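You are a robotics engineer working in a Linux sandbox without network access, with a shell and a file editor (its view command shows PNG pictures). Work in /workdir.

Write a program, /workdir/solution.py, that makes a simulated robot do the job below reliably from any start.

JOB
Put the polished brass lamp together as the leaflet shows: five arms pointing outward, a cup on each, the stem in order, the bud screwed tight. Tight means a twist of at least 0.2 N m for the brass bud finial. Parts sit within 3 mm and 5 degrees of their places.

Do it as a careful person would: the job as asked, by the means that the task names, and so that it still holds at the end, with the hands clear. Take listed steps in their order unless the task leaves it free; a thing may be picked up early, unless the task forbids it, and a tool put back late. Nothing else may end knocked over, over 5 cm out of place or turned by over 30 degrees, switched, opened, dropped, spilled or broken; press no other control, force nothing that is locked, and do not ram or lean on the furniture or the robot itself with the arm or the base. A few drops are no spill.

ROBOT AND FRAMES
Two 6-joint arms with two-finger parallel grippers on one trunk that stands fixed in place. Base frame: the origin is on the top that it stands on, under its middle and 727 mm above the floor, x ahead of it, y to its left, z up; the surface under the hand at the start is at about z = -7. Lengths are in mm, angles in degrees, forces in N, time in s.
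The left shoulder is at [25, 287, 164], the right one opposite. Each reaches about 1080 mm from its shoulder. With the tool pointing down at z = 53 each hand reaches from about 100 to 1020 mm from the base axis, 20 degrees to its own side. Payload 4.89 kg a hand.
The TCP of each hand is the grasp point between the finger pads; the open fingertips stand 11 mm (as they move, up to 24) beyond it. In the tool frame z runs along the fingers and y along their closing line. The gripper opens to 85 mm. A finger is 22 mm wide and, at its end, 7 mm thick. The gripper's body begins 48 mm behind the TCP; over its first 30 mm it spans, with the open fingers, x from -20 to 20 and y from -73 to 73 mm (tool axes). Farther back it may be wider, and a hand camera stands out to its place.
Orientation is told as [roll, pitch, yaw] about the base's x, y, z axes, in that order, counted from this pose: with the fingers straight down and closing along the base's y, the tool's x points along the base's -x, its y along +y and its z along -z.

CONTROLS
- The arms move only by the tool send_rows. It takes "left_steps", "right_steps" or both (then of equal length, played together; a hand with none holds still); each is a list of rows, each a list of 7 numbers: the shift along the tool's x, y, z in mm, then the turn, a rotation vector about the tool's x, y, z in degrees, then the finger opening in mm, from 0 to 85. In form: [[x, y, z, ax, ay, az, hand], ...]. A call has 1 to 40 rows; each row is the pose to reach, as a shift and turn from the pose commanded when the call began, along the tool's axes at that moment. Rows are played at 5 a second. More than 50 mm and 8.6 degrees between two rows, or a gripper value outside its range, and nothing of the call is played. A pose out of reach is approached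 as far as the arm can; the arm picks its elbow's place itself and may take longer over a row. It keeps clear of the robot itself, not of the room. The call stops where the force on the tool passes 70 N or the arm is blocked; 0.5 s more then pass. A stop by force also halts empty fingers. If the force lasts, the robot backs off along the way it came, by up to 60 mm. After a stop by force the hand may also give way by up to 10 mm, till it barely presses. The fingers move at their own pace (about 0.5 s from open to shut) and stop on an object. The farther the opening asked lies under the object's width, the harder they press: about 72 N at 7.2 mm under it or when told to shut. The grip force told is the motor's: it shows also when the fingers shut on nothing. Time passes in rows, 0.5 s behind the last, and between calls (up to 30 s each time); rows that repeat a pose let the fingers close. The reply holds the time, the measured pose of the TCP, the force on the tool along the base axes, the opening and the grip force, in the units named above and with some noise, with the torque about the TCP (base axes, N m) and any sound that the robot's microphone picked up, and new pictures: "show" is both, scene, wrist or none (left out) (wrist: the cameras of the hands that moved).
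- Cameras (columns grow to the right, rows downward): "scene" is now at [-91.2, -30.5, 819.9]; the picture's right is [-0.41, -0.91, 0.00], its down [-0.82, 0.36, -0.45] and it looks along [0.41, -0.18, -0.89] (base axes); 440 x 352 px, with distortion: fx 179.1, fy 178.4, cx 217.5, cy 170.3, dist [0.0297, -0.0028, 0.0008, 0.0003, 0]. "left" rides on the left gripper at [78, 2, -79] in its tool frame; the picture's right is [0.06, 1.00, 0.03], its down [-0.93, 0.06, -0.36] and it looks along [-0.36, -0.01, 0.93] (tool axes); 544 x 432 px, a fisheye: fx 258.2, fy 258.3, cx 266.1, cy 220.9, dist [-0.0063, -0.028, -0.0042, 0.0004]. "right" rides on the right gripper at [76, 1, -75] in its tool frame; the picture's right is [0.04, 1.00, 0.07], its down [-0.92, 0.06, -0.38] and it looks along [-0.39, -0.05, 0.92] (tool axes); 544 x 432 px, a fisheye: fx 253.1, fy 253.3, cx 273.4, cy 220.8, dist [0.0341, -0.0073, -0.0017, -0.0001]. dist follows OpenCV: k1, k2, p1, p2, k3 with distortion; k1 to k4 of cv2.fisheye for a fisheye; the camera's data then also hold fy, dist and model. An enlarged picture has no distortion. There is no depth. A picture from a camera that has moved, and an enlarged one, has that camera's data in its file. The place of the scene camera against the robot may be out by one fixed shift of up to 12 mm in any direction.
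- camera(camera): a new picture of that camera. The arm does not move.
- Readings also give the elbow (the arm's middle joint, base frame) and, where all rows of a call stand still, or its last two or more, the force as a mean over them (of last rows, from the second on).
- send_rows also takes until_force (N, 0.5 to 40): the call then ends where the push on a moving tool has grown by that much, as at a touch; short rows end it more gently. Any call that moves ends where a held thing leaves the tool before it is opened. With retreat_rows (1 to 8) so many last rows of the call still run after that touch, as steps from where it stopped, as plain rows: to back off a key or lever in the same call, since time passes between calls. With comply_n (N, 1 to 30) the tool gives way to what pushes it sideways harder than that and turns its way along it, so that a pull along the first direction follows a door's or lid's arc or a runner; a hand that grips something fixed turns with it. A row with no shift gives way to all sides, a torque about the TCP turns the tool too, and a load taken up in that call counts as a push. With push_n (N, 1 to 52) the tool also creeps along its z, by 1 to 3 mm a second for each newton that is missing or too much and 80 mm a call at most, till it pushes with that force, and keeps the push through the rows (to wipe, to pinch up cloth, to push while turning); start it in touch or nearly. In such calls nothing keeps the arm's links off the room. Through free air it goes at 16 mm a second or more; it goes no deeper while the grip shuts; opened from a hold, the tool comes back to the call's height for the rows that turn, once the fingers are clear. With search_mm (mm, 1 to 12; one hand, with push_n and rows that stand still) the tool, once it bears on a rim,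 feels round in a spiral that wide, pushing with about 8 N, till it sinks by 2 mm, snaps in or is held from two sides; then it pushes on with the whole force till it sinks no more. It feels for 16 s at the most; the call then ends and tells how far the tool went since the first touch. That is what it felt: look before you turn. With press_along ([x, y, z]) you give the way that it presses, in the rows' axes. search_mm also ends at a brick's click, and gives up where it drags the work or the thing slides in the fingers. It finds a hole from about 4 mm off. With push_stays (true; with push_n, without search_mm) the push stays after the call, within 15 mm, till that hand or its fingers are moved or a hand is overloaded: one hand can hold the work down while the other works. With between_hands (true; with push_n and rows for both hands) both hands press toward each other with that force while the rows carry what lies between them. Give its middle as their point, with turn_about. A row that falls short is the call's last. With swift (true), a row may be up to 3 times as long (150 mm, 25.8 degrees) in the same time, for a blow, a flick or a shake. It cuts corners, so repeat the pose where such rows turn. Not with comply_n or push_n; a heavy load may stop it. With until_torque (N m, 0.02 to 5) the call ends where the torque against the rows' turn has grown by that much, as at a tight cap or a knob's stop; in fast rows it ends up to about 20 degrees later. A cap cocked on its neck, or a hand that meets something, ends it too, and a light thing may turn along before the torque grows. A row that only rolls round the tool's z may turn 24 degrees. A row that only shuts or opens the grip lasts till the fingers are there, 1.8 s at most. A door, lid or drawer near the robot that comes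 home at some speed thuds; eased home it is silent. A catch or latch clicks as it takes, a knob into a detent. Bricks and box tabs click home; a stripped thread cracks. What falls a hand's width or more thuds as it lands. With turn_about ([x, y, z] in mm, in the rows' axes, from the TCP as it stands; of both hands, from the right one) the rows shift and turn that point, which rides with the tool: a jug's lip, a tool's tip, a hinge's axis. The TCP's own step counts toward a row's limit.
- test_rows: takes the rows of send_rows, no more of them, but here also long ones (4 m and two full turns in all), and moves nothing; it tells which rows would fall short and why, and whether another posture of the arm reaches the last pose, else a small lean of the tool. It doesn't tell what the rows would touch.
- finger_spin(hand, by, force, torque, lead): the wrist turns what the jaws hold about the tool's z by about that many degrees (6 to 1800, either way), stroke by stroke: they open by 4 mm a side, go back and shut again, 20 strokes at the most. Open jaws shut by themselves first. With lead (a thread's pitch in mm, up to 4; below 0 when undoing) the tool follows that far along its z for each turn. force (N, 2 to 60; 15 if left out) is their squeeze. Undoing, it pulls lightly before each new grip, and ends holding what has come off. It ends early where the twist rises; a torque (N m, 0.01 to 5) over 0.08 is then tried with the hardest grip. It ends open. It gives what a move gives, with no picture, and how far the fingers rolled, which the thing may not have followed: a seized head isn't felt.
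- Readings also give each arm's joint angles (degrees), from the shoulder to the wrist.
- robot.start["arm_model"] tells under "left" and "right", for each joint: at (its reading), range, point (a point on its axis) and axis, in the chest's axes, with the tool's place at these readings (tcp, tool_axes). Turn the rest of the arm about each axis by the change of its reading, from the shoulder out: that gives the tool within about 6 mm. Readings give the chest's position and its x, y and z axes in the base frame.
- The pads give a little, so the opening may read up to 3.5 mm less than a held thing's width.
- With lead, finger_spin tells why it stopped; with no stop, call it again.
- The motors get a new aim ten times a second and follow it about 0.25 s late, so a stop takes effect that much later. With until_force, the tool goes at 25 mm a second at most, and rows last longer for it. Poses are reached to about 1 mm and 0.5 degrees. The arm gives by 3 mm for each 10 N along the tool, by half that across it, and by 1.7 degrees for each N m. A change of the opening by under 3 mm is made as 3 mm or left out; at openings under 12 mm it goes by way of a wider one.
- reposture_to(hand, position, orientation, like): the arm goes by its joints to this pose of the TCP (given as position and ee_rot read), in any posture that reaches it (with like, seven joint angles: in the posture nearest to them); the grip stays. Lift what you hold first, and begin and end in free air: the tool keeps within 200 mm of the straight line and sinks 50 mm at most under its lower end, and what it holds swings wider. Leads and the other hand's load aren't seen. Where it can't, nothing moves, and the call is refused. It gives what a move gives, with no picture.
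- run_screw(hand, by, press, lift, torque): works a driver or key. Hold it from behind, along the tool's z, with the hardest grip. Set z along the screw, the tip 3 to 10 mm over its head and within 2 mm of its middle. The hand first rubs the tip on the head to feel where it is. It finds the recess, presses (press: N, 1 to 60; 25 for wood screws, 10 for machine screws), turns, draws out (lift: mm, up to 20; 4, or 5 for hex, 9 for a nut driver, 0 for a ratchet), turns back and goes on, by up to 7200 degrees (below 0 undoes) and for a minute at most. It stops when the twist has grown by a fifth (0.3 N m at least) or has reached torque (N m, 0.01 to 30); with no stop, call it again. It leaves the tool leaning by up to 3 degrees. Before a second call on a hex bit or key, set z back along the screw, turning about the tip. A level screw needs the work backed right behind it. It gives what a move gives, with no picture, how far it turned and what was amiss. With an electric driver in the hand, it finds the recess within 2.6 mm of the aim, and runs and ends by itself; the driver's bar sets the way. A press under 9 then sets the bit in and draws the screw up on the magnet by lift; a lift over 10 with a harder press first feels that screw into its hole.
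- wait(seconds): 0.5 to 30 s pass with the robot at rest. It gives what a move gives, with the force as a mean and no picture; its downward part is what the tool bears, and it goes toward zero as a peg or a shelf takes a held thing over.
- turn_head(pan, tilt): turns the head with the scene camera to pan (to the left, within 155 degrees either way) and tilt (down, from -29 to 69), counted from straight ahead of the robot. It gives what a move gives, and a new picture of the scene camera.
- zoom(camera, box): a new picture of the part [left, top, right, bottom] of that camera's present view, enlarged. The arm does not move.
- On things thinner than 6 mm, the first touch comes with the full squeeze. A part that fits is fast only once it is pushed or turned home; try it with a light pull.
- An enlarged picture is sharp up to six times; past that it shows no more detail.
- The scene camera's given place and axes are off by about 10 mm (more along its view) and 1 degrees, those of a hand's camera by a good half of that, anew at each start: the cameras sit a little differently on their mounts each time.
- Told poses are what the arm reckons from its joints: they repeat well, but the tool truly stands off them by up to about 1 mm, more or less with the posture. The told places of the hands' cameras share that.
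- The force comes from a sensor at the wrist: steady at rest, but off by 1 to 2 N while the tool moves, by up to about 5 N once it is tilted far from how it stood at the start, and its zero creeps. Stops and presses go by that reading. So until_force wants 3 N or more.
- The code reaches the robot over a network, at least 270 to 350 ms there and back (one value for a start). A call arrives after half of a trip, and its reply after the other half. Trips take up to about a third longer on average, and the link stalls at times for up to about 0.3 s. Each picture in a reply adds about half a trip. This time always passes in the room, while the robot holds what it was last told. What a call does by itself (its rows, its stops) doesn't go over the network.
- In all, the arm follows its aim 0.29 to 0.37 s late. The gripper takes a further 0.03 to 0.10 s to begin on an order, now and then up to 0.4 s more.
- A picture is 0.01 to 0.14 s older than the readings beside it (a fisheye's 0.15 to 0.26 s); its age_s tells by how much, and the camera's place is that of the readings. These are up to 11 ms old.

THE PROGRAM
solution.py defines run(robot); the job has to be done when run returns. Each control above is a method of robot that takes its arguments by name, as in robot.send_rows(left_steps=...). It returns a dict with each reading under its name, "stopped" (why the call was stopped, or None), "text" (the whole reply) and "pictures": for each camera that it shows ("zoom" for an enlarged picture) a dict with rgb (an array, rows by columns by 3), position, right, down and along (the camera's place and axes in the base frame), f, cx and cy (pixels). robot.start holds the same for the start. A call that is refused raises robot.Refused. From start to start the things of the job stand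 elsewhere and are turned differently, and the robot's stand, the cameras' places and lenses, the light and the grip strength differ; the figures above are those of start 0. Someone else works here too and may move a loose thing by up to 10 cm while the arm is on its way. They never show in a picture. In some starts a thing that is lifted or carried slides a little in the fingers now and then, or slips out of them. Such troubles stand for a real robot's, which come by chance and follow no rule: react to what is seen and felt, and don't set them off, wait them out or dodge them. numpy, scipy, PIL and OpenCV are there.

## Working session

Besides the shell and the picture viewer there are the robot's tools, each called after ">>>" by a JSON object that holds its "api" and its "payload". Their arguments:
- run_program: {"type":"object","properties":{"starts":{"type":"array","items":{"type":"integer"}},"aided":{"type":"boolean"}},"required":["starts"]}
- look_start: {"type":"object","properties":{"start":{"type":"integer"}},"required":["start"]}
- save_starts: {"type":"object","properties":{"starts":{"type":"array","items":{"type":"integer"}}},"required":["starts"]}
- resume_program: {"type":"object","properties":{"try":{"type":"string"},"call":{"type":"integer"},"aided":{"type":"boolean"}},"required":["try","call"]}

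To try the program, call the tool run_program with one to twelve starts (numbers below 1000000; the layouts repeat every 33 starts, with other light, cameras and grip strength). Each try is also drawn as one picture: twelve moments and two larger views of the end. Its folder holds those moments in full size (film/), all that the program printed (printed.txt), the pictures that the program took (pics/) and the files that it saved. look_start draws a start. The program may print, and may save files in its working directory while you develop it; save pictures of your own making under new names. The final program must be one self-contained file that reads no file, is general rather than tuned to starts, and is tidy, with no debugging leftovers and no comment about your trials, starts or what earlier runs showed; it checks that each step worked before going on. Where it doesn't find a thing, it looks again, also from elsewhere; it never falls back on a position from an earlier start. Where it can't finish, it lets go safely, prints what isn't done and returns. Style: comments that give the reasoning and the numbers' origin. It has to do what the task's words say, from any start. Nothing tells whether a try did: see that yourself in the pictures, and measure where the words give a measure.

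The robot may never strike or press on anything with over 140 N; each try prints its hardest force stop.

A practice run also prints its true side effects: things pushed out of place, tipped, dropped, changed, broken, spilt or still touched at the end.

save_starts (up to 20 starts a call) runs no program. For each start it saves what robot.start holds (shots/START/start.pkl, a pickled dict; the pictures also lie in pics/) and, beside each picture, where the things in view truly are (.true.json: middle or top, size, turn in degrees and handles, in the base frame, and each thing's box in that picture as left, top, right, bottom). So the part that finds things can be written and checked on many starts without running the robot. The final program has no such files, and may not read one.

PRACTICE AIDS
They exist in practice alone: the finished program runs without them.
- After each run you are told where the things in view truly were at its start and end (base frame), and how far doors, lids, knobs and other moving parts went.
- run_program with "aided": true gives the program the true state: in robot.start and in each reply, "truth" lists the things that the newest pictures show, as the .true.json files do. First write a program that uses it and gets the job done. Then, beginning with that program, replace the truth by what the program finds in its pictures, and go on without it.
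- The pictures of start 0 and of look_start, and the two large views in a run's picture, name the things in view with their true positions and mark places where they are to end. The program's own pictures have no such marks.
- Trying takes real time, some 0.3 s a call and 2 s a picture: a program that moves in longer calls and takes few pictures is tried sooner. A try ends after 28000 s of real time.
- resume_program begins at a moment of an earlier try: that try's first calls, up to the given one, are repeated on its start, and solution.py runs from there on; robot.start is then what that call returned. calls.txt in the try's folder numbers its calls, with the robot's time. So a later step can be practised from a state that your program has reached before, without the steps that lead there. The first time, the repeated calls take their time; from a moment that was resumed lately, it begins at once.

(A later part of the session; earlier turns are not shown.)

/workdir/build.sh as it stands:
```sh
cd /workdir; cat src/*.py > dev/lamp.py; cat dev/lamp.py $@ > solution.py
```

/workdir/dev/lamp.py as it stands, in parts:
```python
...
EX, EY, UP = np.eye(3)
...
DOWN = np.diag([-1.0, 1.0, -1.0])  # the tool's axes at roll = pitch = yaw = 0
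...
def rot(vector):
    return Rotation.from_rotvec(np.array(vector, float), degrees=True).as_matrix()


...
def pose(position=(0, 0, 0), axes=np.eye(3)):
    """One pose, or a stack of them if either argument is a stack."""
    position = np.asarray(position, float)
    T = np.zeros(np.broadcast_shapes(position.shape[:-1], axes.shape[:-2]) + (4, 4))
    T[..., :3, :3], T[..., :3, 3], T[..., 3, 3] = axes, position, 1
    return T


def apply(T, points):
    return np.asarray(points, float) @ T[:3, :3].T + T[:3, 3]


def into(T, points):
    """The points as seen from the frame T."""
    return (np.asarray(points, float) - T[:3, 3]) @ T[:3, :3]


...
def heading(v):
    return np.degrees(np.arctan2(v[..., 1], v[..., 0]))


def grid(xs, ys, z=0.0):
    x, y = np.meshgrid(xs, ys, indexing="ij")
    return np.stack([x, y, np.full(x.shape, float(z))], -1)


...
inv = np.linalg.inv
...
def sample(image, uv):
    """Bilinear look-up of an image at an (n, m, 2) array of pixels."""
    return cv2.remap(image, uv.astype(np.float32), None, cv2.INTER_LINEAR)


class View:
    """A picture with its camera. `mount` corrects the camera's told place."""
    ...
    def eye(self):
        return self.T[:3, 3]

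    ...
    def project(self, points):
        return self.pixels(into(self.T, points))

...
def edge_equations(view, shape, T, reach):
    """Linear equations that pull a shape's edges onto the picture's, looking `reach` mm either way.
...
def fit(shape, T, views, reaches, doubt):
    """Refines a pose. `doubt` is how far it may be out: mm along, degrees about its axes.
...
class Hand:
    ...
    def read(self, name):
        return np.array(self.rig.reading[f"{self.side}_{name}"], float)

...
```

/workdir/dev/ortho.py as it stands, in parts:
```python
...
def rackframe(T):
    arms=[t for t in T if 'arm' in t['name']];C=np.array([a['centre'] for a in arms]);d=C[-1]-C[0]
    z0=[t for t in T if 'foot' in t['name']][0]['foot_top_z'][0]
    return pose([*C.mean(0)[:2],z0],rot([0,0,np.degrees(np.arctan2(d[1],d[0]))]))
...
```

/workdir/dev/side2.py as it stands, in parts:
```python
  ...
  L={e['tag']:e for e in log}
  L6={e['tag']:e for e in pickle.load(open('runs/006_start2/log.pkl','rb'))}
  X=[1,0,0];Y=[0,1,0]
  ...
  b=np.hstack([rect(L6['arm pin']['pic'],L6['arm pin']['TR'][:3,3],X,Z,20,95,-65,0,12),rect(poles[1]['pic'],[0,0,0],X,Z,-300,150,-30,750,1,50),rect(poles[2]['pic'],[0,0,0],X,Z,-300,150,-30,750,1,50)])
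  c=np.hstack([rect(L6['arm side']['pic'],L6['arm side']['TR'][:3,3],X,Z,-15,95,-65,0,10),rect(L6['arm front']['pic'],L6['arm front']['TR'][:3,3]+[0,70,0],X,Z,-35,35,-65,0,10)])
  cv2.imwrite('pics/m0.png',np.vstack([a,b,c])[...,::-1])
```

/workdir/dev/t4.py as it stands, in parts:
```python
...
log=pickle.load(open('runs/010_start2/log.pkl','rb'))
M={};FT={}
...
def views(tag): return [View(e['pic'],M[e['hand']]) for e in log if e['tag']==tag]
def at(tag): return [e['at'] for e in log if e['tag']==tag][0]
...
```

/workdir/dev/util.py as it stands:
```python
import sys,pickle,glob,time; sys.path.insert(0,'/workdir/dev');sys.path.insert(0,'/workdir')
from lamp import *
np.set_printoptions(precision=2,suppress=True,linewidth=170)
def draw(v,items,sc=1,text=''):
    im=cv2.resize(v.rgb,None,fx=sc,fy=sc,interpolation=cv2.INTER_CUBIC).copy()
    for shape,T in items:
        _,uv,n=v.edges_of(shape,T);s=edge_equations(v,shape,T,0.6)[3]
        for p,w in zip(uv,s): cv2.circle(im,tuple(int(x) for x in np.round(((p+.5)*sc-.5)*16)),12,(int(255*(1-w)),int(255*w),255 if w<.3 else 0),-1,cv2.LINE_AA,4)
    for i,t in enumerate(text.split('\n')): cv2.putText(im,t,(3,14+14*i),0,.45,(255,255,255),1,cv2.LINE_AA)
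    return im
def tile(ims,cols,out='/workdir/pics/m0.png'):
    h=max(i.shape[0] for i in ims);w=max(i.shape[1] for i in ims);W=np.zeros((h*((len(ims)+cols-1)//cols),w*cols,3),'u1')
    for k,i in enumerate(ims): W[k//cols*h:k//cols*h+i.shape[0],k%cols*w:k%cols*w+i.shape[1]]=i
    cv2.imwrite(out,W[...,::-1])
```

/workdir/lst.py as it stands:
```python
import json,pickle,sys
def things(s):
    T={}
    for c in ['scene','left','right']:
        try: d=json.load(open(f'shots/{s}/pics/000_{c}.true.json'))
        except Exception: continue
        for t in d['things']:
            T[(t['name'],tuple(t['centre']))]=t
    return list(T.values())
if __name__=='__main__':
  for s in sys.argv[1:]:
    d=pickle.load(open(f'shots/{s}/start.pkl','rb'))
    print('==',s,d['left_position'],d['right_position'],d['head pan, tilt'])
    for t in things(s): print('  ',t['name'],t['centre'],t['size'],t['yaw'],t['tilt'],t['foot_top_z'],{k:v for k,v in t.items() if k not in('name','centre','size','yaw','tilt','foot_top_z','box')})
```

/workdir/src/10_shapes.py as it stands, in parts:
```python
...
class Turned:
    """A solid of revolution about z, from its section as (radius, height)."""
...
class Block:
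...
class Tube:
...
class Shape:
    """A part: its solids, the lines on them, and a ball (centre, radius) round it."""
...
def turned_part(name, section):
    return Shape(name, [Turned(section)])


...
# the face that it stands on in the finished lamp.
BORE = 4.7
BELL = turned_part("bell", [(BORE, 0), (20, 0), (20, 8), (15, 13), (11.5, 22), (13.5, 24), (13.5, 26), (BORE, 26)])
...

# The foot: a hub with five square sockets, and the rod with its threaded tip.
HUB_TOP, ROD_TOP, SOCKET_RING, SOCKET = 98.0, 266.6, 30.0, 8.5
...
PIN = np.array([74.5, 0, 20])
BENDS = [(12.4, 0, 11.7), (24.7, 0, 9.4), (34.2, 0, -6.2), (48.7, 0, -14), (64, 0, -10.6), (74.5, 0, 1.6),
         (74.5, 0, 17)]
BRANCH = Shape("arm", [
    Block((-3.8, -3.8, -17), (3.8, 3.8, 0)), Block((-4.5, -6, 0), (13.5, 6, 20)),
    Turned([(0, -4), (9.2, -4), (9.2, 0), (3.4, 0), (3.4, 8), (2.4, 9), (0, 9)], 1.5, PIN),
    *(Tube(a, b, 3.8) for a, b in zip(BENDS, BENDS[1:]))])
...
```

View /workdir/pics/m0.png

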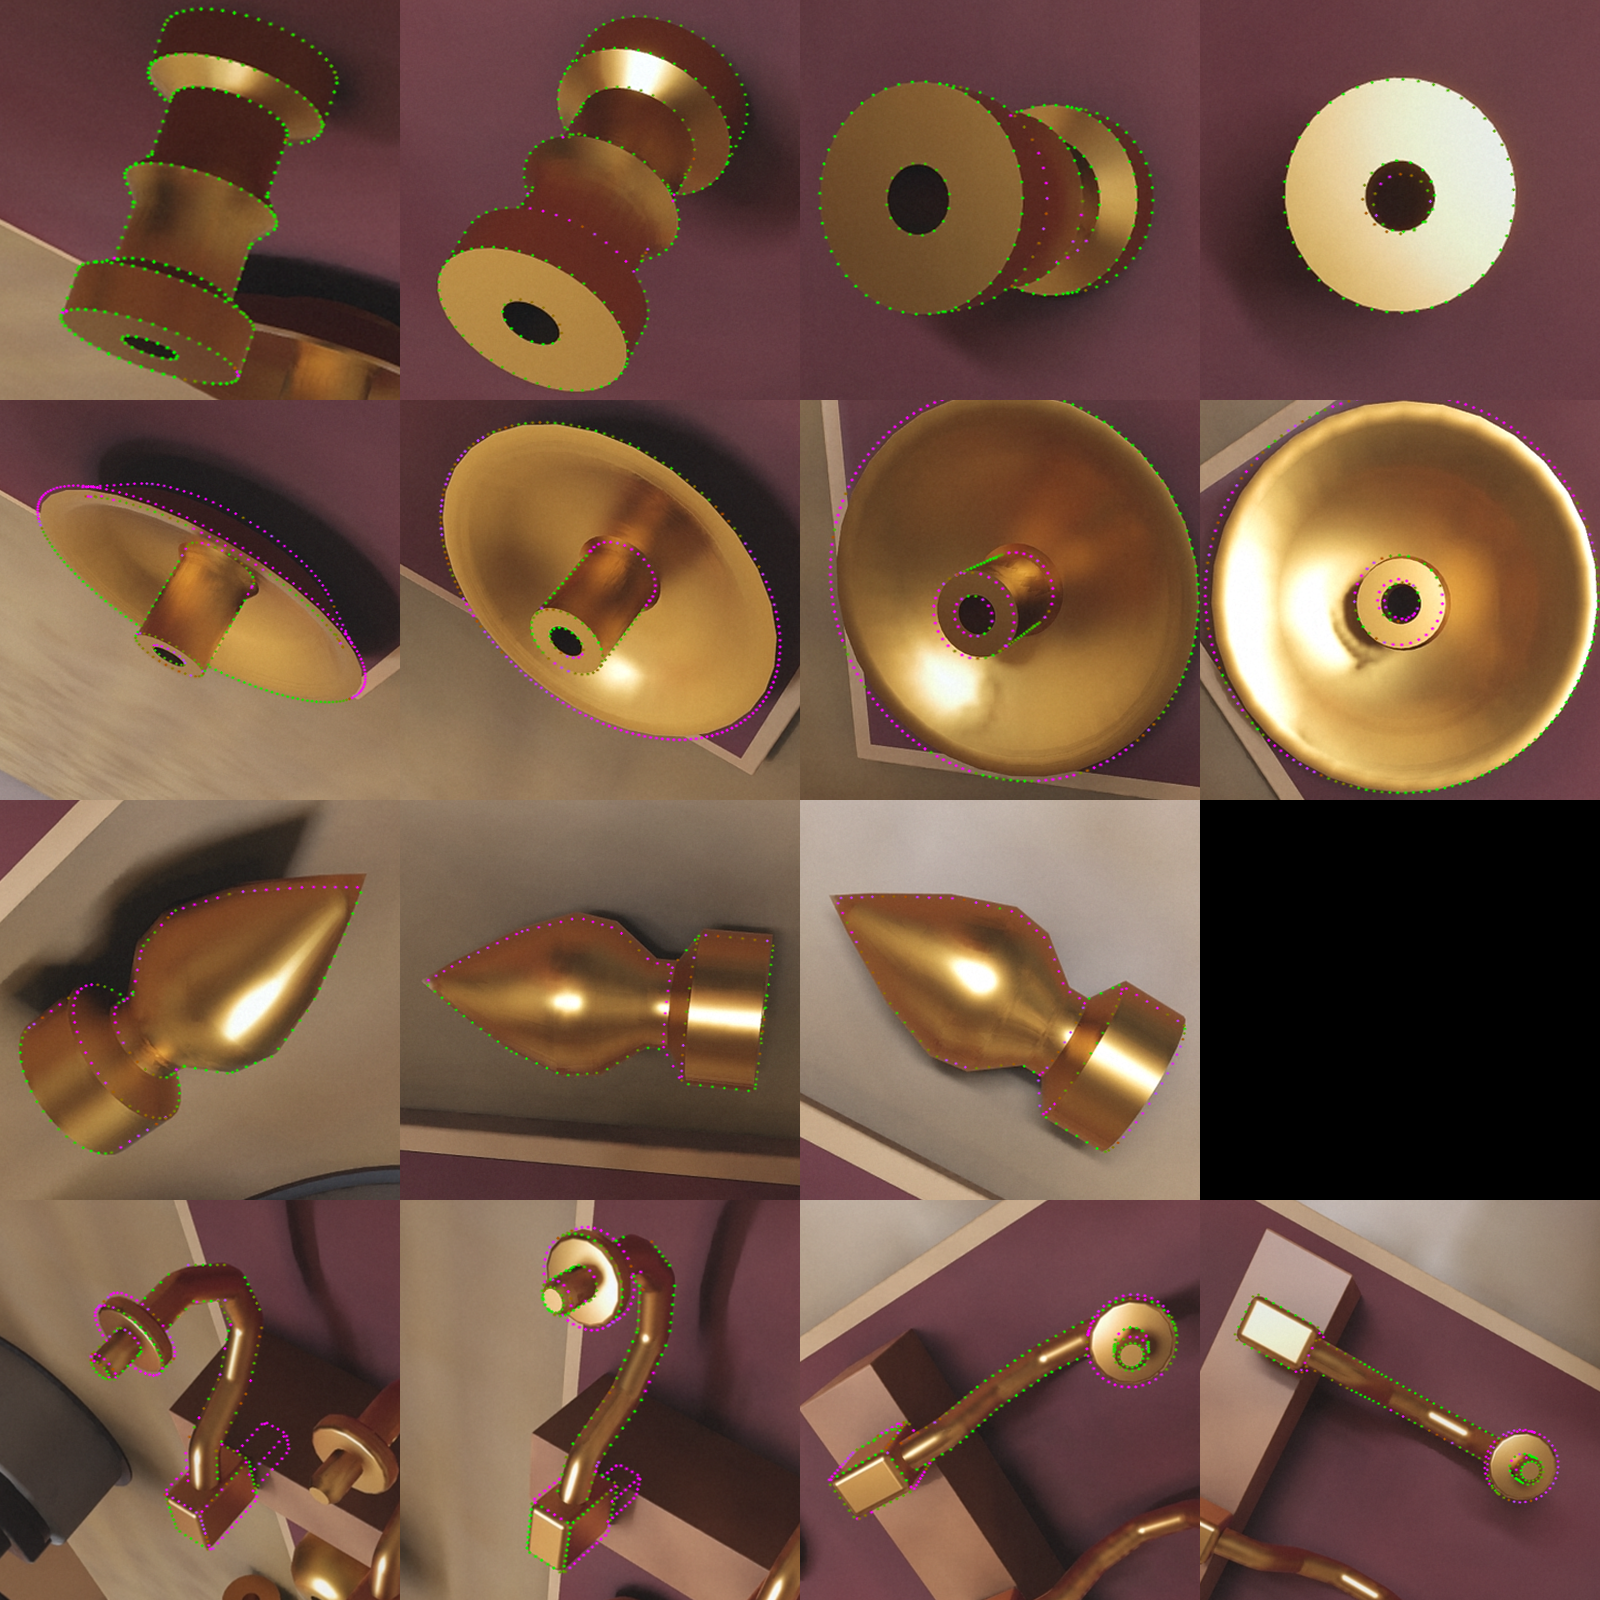

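```bash
cd /workdir && python3 - <<'E'
s=open('src/10_shapes.py').read()
a=s.index('BORE = 4.7');b=s.index('# The foot: a hub')
s=s[:a]+'''BORE = 4.6
BELL = turned_part("bell", [(BORE, 0), (20, 0), (20, 9), (16, 13), (10.8, 23), (13, 26), (BORE, 26)])
BALL = turned_part("ball", [(BORE, 0), (11, 0), (16, 4), (19, 10), (19, 18), (16, 24), (11, 28), (BORE, 28)])
COLUMN = turned_part("column", [(BORE, 0), (15, 0), (15, 8), (10, 11), (10, 22), (13, 26), (10, 30), (10, 41),
                                (15, 44), (15, 52), (BORE, 52)])
BOWL = turned_part("bowl", [(BORE, 0), (17, 0), (17, 3), (32, 6.3), (44, 16), (47, 18), (44, 18), (32, 9),
                            (11, 5.5), (10, 8), (10, 34), (BORE, 34)])
COLLAR = turned_part("collar", [(BORE, 0), (11, 0), (16, 3), (16, 13), (11, 16), (BORE, 16)])
BUD = turned_part("bud", [(0, 16), (4.2, 16), (4.2, 0), (14, 0), (14, 12.3), (7.8, 16), (8.2, 20.5), (14, 28),
                          (15, 35), (11.3, 45), (5.5, 55.5), (0, 64.3)])
CUP = turned_part("cup", [(0, 10), (4, 10), (4, 0), (10.8, 0), (10.5, 3), (7.6, 5), (7.6, 10), (16.5, 13),
                          (19.4, 16), (20, 26), (18, 26), (16, 18), (0, 18)])

'''+s[b:]
open('src/10_shapes.py','w').write(s)
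E
sh build.sh; cat > dev/t6.py <<'E'
from t4 import *
L6={e['tag']:e for e in pickle.load(open('runs/006_start2/log.pkl','rb'))}
names='peg pegl x0 x1 w h px pz pr pt r ph tr'.split()+[f'b{i}{c}' for i in range(6) for c in 'xz']
p=np.array([3.8,17,-4.5,13.5,6,20,74.5,20,8.8,4,3.3,9,3.6, 12.4,11.7,24.7,9.4,34.2,-6.2,48.7,-14,64,-10.6,74.5,1.6])
def mk(p):
    peg,pl,x0,x1,w,h,px,pz,pr,pt,r,ph,tr=p[:13];B=[(x,0,z) for x,z in p[13:].reshape(-1,2)]+[(px,0,pz-4)]
    return Shape('arm',[Block((-peg,-peg,-pl),(peg,peg,0)),Block((x0,-w,0),(x1,w,h)),Turned([(0,-pt),(pr,-pt),(pr,0),(r,0),(r,ph-1),(r-1,ph),(0,ph)],1.5,(px,0,pz)),*(Tube(a,b,tr) for a,b in zip(B,B[1:]))])
sets=[[views('arm'),at('arm')]]
for tag in ('arm side','arm peg','arm pin','arm front'):
    e=L6[tag];v=View(e['pic'],M[e['hand']]);best=None
    for yaw in (0,180):
      for dz in (24,28,32):
        for dx in (-5,-2):
          T=e['TR']@pose(axes=DOWN@rot(yaw*UP))@pose((dx,0,-dz))
          T,s=fit(mk(p),T,[v],(6,5,4,3,2,2,1),[5,1,5,1,3,1])
          if len(s) and (best is None or s.sum()>best[0]): best=s.sum(),s.mean(),T
    print(tag,best[:2],(inv(e['TR'])@best[2])[:3,3]);sets.append([[v],best[2]])
for reach in (2,1.5,1,1,.7,.7,.5):
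    for S in sets: S[1],_=fit(mk(p),S[1],S[0],(2*reach,reach,reach),[1,1 if len(S[0])>1 else .05,1,2,2,2])
    for i in range(len(p)):
        ds=np.array([-.25,0,.25])*reach;sc=[]
        for d in ds:
            sh=mk(p+d*np.eye(len(p))[i]);sc.append(np.concatenate([edge_equations(v,sh,T,reach)[3] for V,T in sets for v in V]).mean())
        p[i]+=ds[np.argmax(sc)]
print(max(sc),dict(zip(names,p.round(1).tolist())),sets[0][1][:3,3],sets[0][1][:3,2])
ims=[draw(V[0],[(mk(p),T)]) for V,T in sets[1:]]
ims+=[v.rgb for v in views('pads')[:3]]+[views('leaflet')[0].rgb]
tile(ims,4)
E
python3 dev/t6.py
```

```text
left [325.36  -5.62   8.51] -98.01079894166546 [-3.73  1.22  6.17] [-0.39 -0.1  -0.44] 0.8496571415452848
right [324.69  -5.35   8.15] -98.0969027032312 [ -2.27  -0.68 -13.05] [-0.18  0.13 -0.21] 0.8396111848632485
arm side (np.float64(169.60048171916088), np.float64(0.7217041775283441)) [ 3.06 -0.18 28.28]
arm peg (np.float64(67.92165924311506), np.float64(0.7149648341380532)) [ 3.25 -0.03 28.53]
arm pin (np.float64(105.82614747186005), np.float64(0.8203577323400004)) [ 3.39  0.01 28.29]
arm front (np.float64(139.6667050347611), np.float64(0.8167643569284274)) [ 1.04 -0.24 31.69]
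0.6222941066276035 {'peg': 3.9, 'pegl': 16.4, 'x0': -4.3, 'x1': 13.0, 'w': 5.6, 'h': 20.5, 'px': 74.5, 'pz': 20.0, 'pr': 8.5, 'pt': 3.8, 'r': 3.3, 'ph': 9.2, 'tr': 3.8, 'b0x': 12.7, 'b0z': 11.6, 'b1x': 24.1, 'b1z': 8.9, 'b2x': 34.6, 'b2z': -6.3, 'b3x': 48.8, 'b3z': -14.2, 'b4x': 63.9, 'b4z': -10.4, 'b5x': 74.5, 'b5z': 2.1} [193.56 182.63  44.  ] [-0.    0.08  1.  ]
```

View /workdir/pics/m0.png

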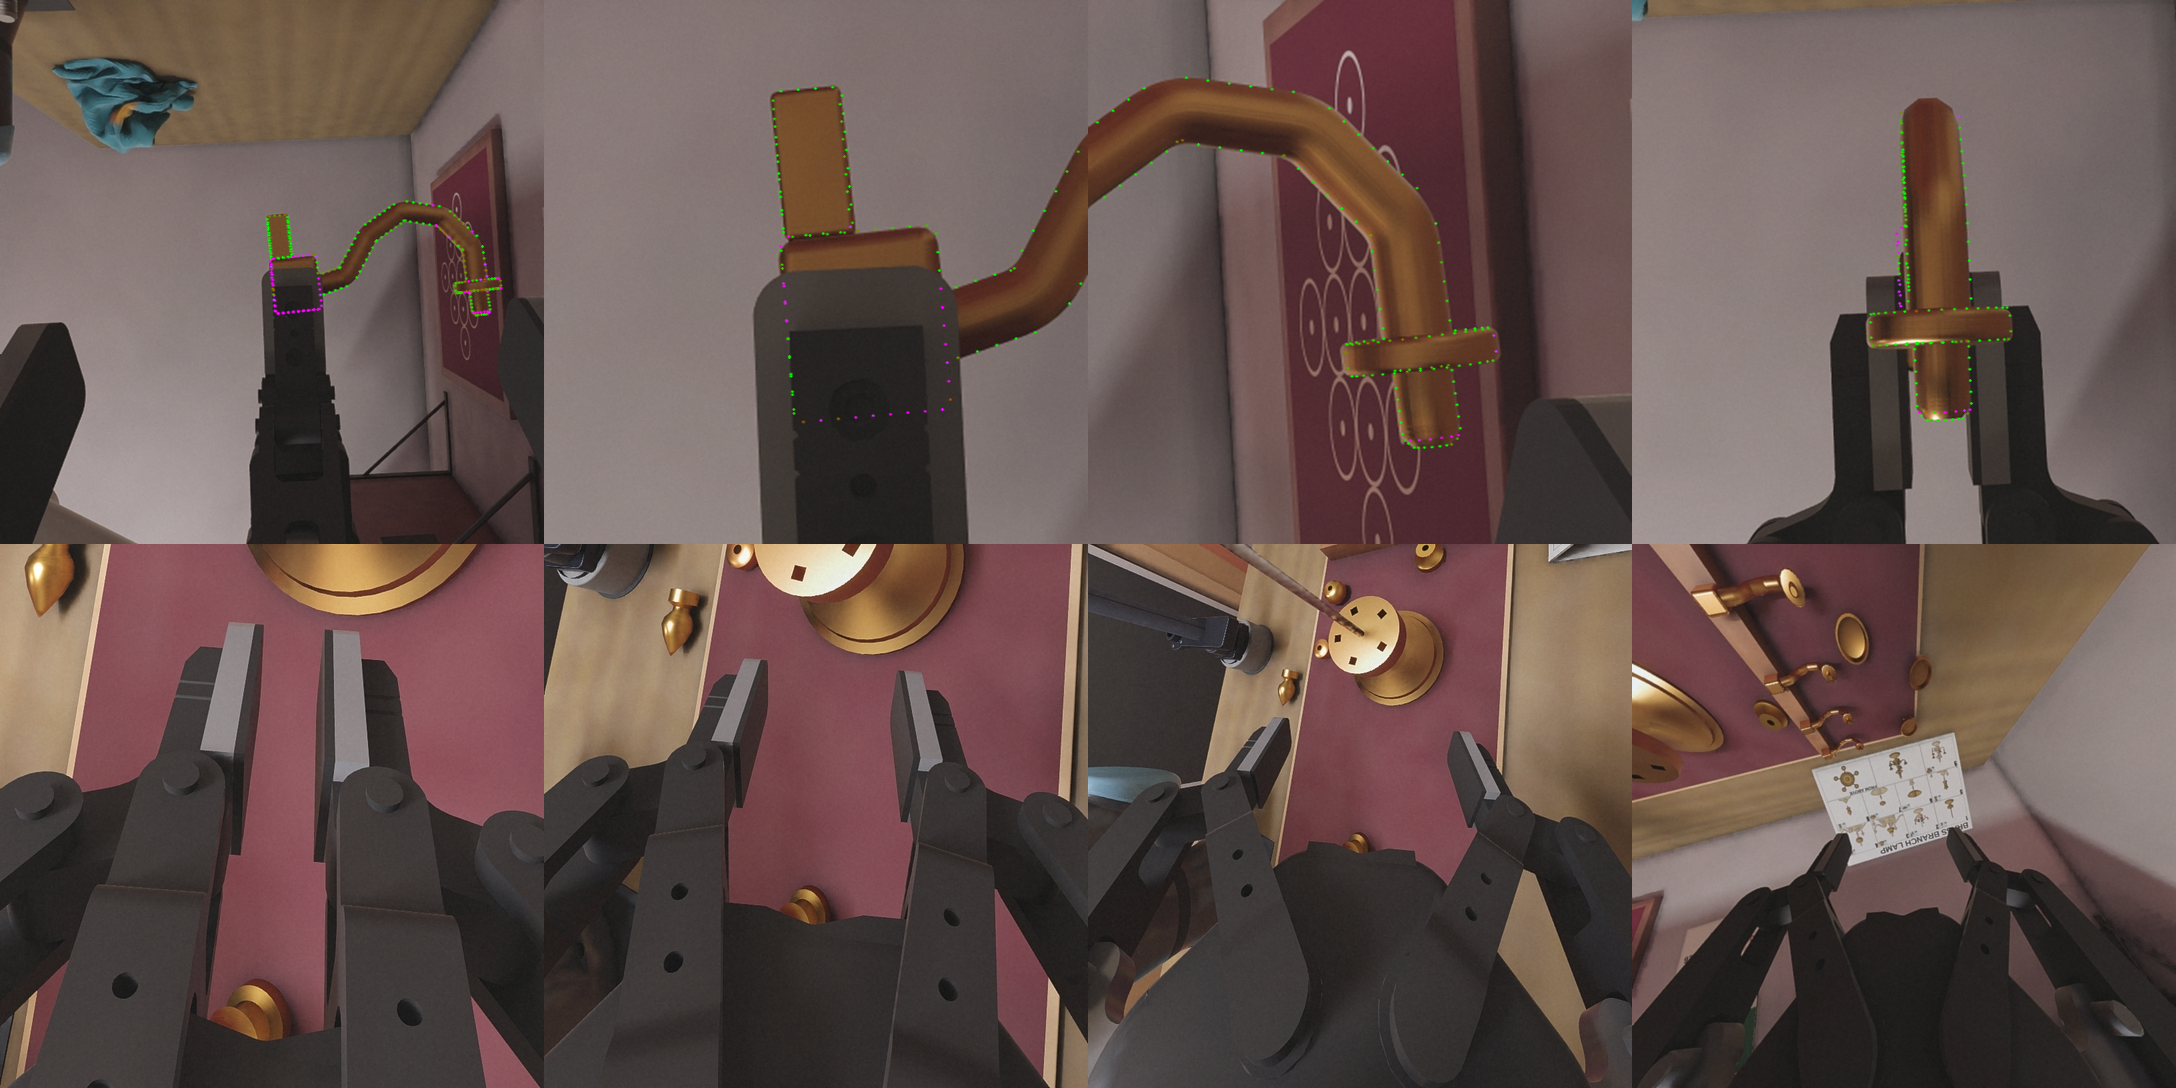

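```bash
cd /workdir && python3 - <<'E'
s=open('src/10_shapes.py').read()
s=s.replace("(12.4, 0, 11.7), (24.7, 0, 9.4), (34.2, 0, -6.2), (48.7, 0, -14), (64, 0, -10.6), (74.5, 0, 1.6),","(12.7, 0, 11.6), (24.3, 0, 9), (34.5, 0, -6.3), (48.8, 0, -14.2), (64, 0, -10.4), (74.5, 0, 2),").replace("(74.5, 0, 17)]","(74.5, 0, 16)]")
s=s.replace("Block((-3.8, -3.8, -17), (3.8, 3.8, 0)), Block((-4.5, -6, 0), (13.5, 6, 20))","Block((-3.8, -3.8, -16.5), (3.8, 3.8, 0)), Block((-4.4, -5.7, 0), (13.1, 5.7, 20.3))")
s=s.replace("[(0, -4), (9.2, -4), (9.2, 0), (3.4, 0), (3.4, 8), (2.4, 9), (0, 9)]","[(0, -3.8), (8.7, -3.8), (8.7, 0), (3.3, 0), (3.3, 8.2), (2.3, 9.2), (0, 9.2)]")
open('src/10_shapes.py','w').write(s)
E
sh build.sh; cat > dev/t7.py <<'E'
from t4 import *
from lst import things
from ortho import rackframe
F=rackframe(things(2));F[2,3]=8.35;print(F[:3,3],heading(F[:,0]),into(F,[193.56,182.63,44]))
ims=[]
for v,(x,y,z) in zip(views('corner')+views('rack'),[(-140,-645,0),(160,-645,0),(-140,190,0),(160,190,0),(-140,-40,35.5),(140,-40,35.5)]):
    s=np.arange(-50,50,.2);G=grid(x-s,y-s,z);im=sample(v.rgb,v.project(apply(F,G)))
    for k in range(-40,50,10):
        i=int((50-k)*5);im[i,::4]=(0,255,255);im[::4,i]=(0,255,255);cv2.putText(im,str(x+k),(0,i),0,.4,(255,255,255));cv2.putText(im,str(y+k),(i,12),0,.4,(255,255,255))
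    ims.append(im)
tile(ims,3)
E
python3 dev/t7.py
```

```text
left [325.36  -5.62   8.51] -98.01079894166546 [-3.73  1.22  6.17] [-0.39 -0.1  -0.44] 0.8496571415452848
right [324.69  -5.35   8.15] -98.0969027032312 [ -2.27  -0.68 -13.05] [-0.18  0.13 -0.21] 0.8396111848632485
[303.8  227.4    8.35] 2.3111314527614017 [-111.96  -40.29   35.65]
```

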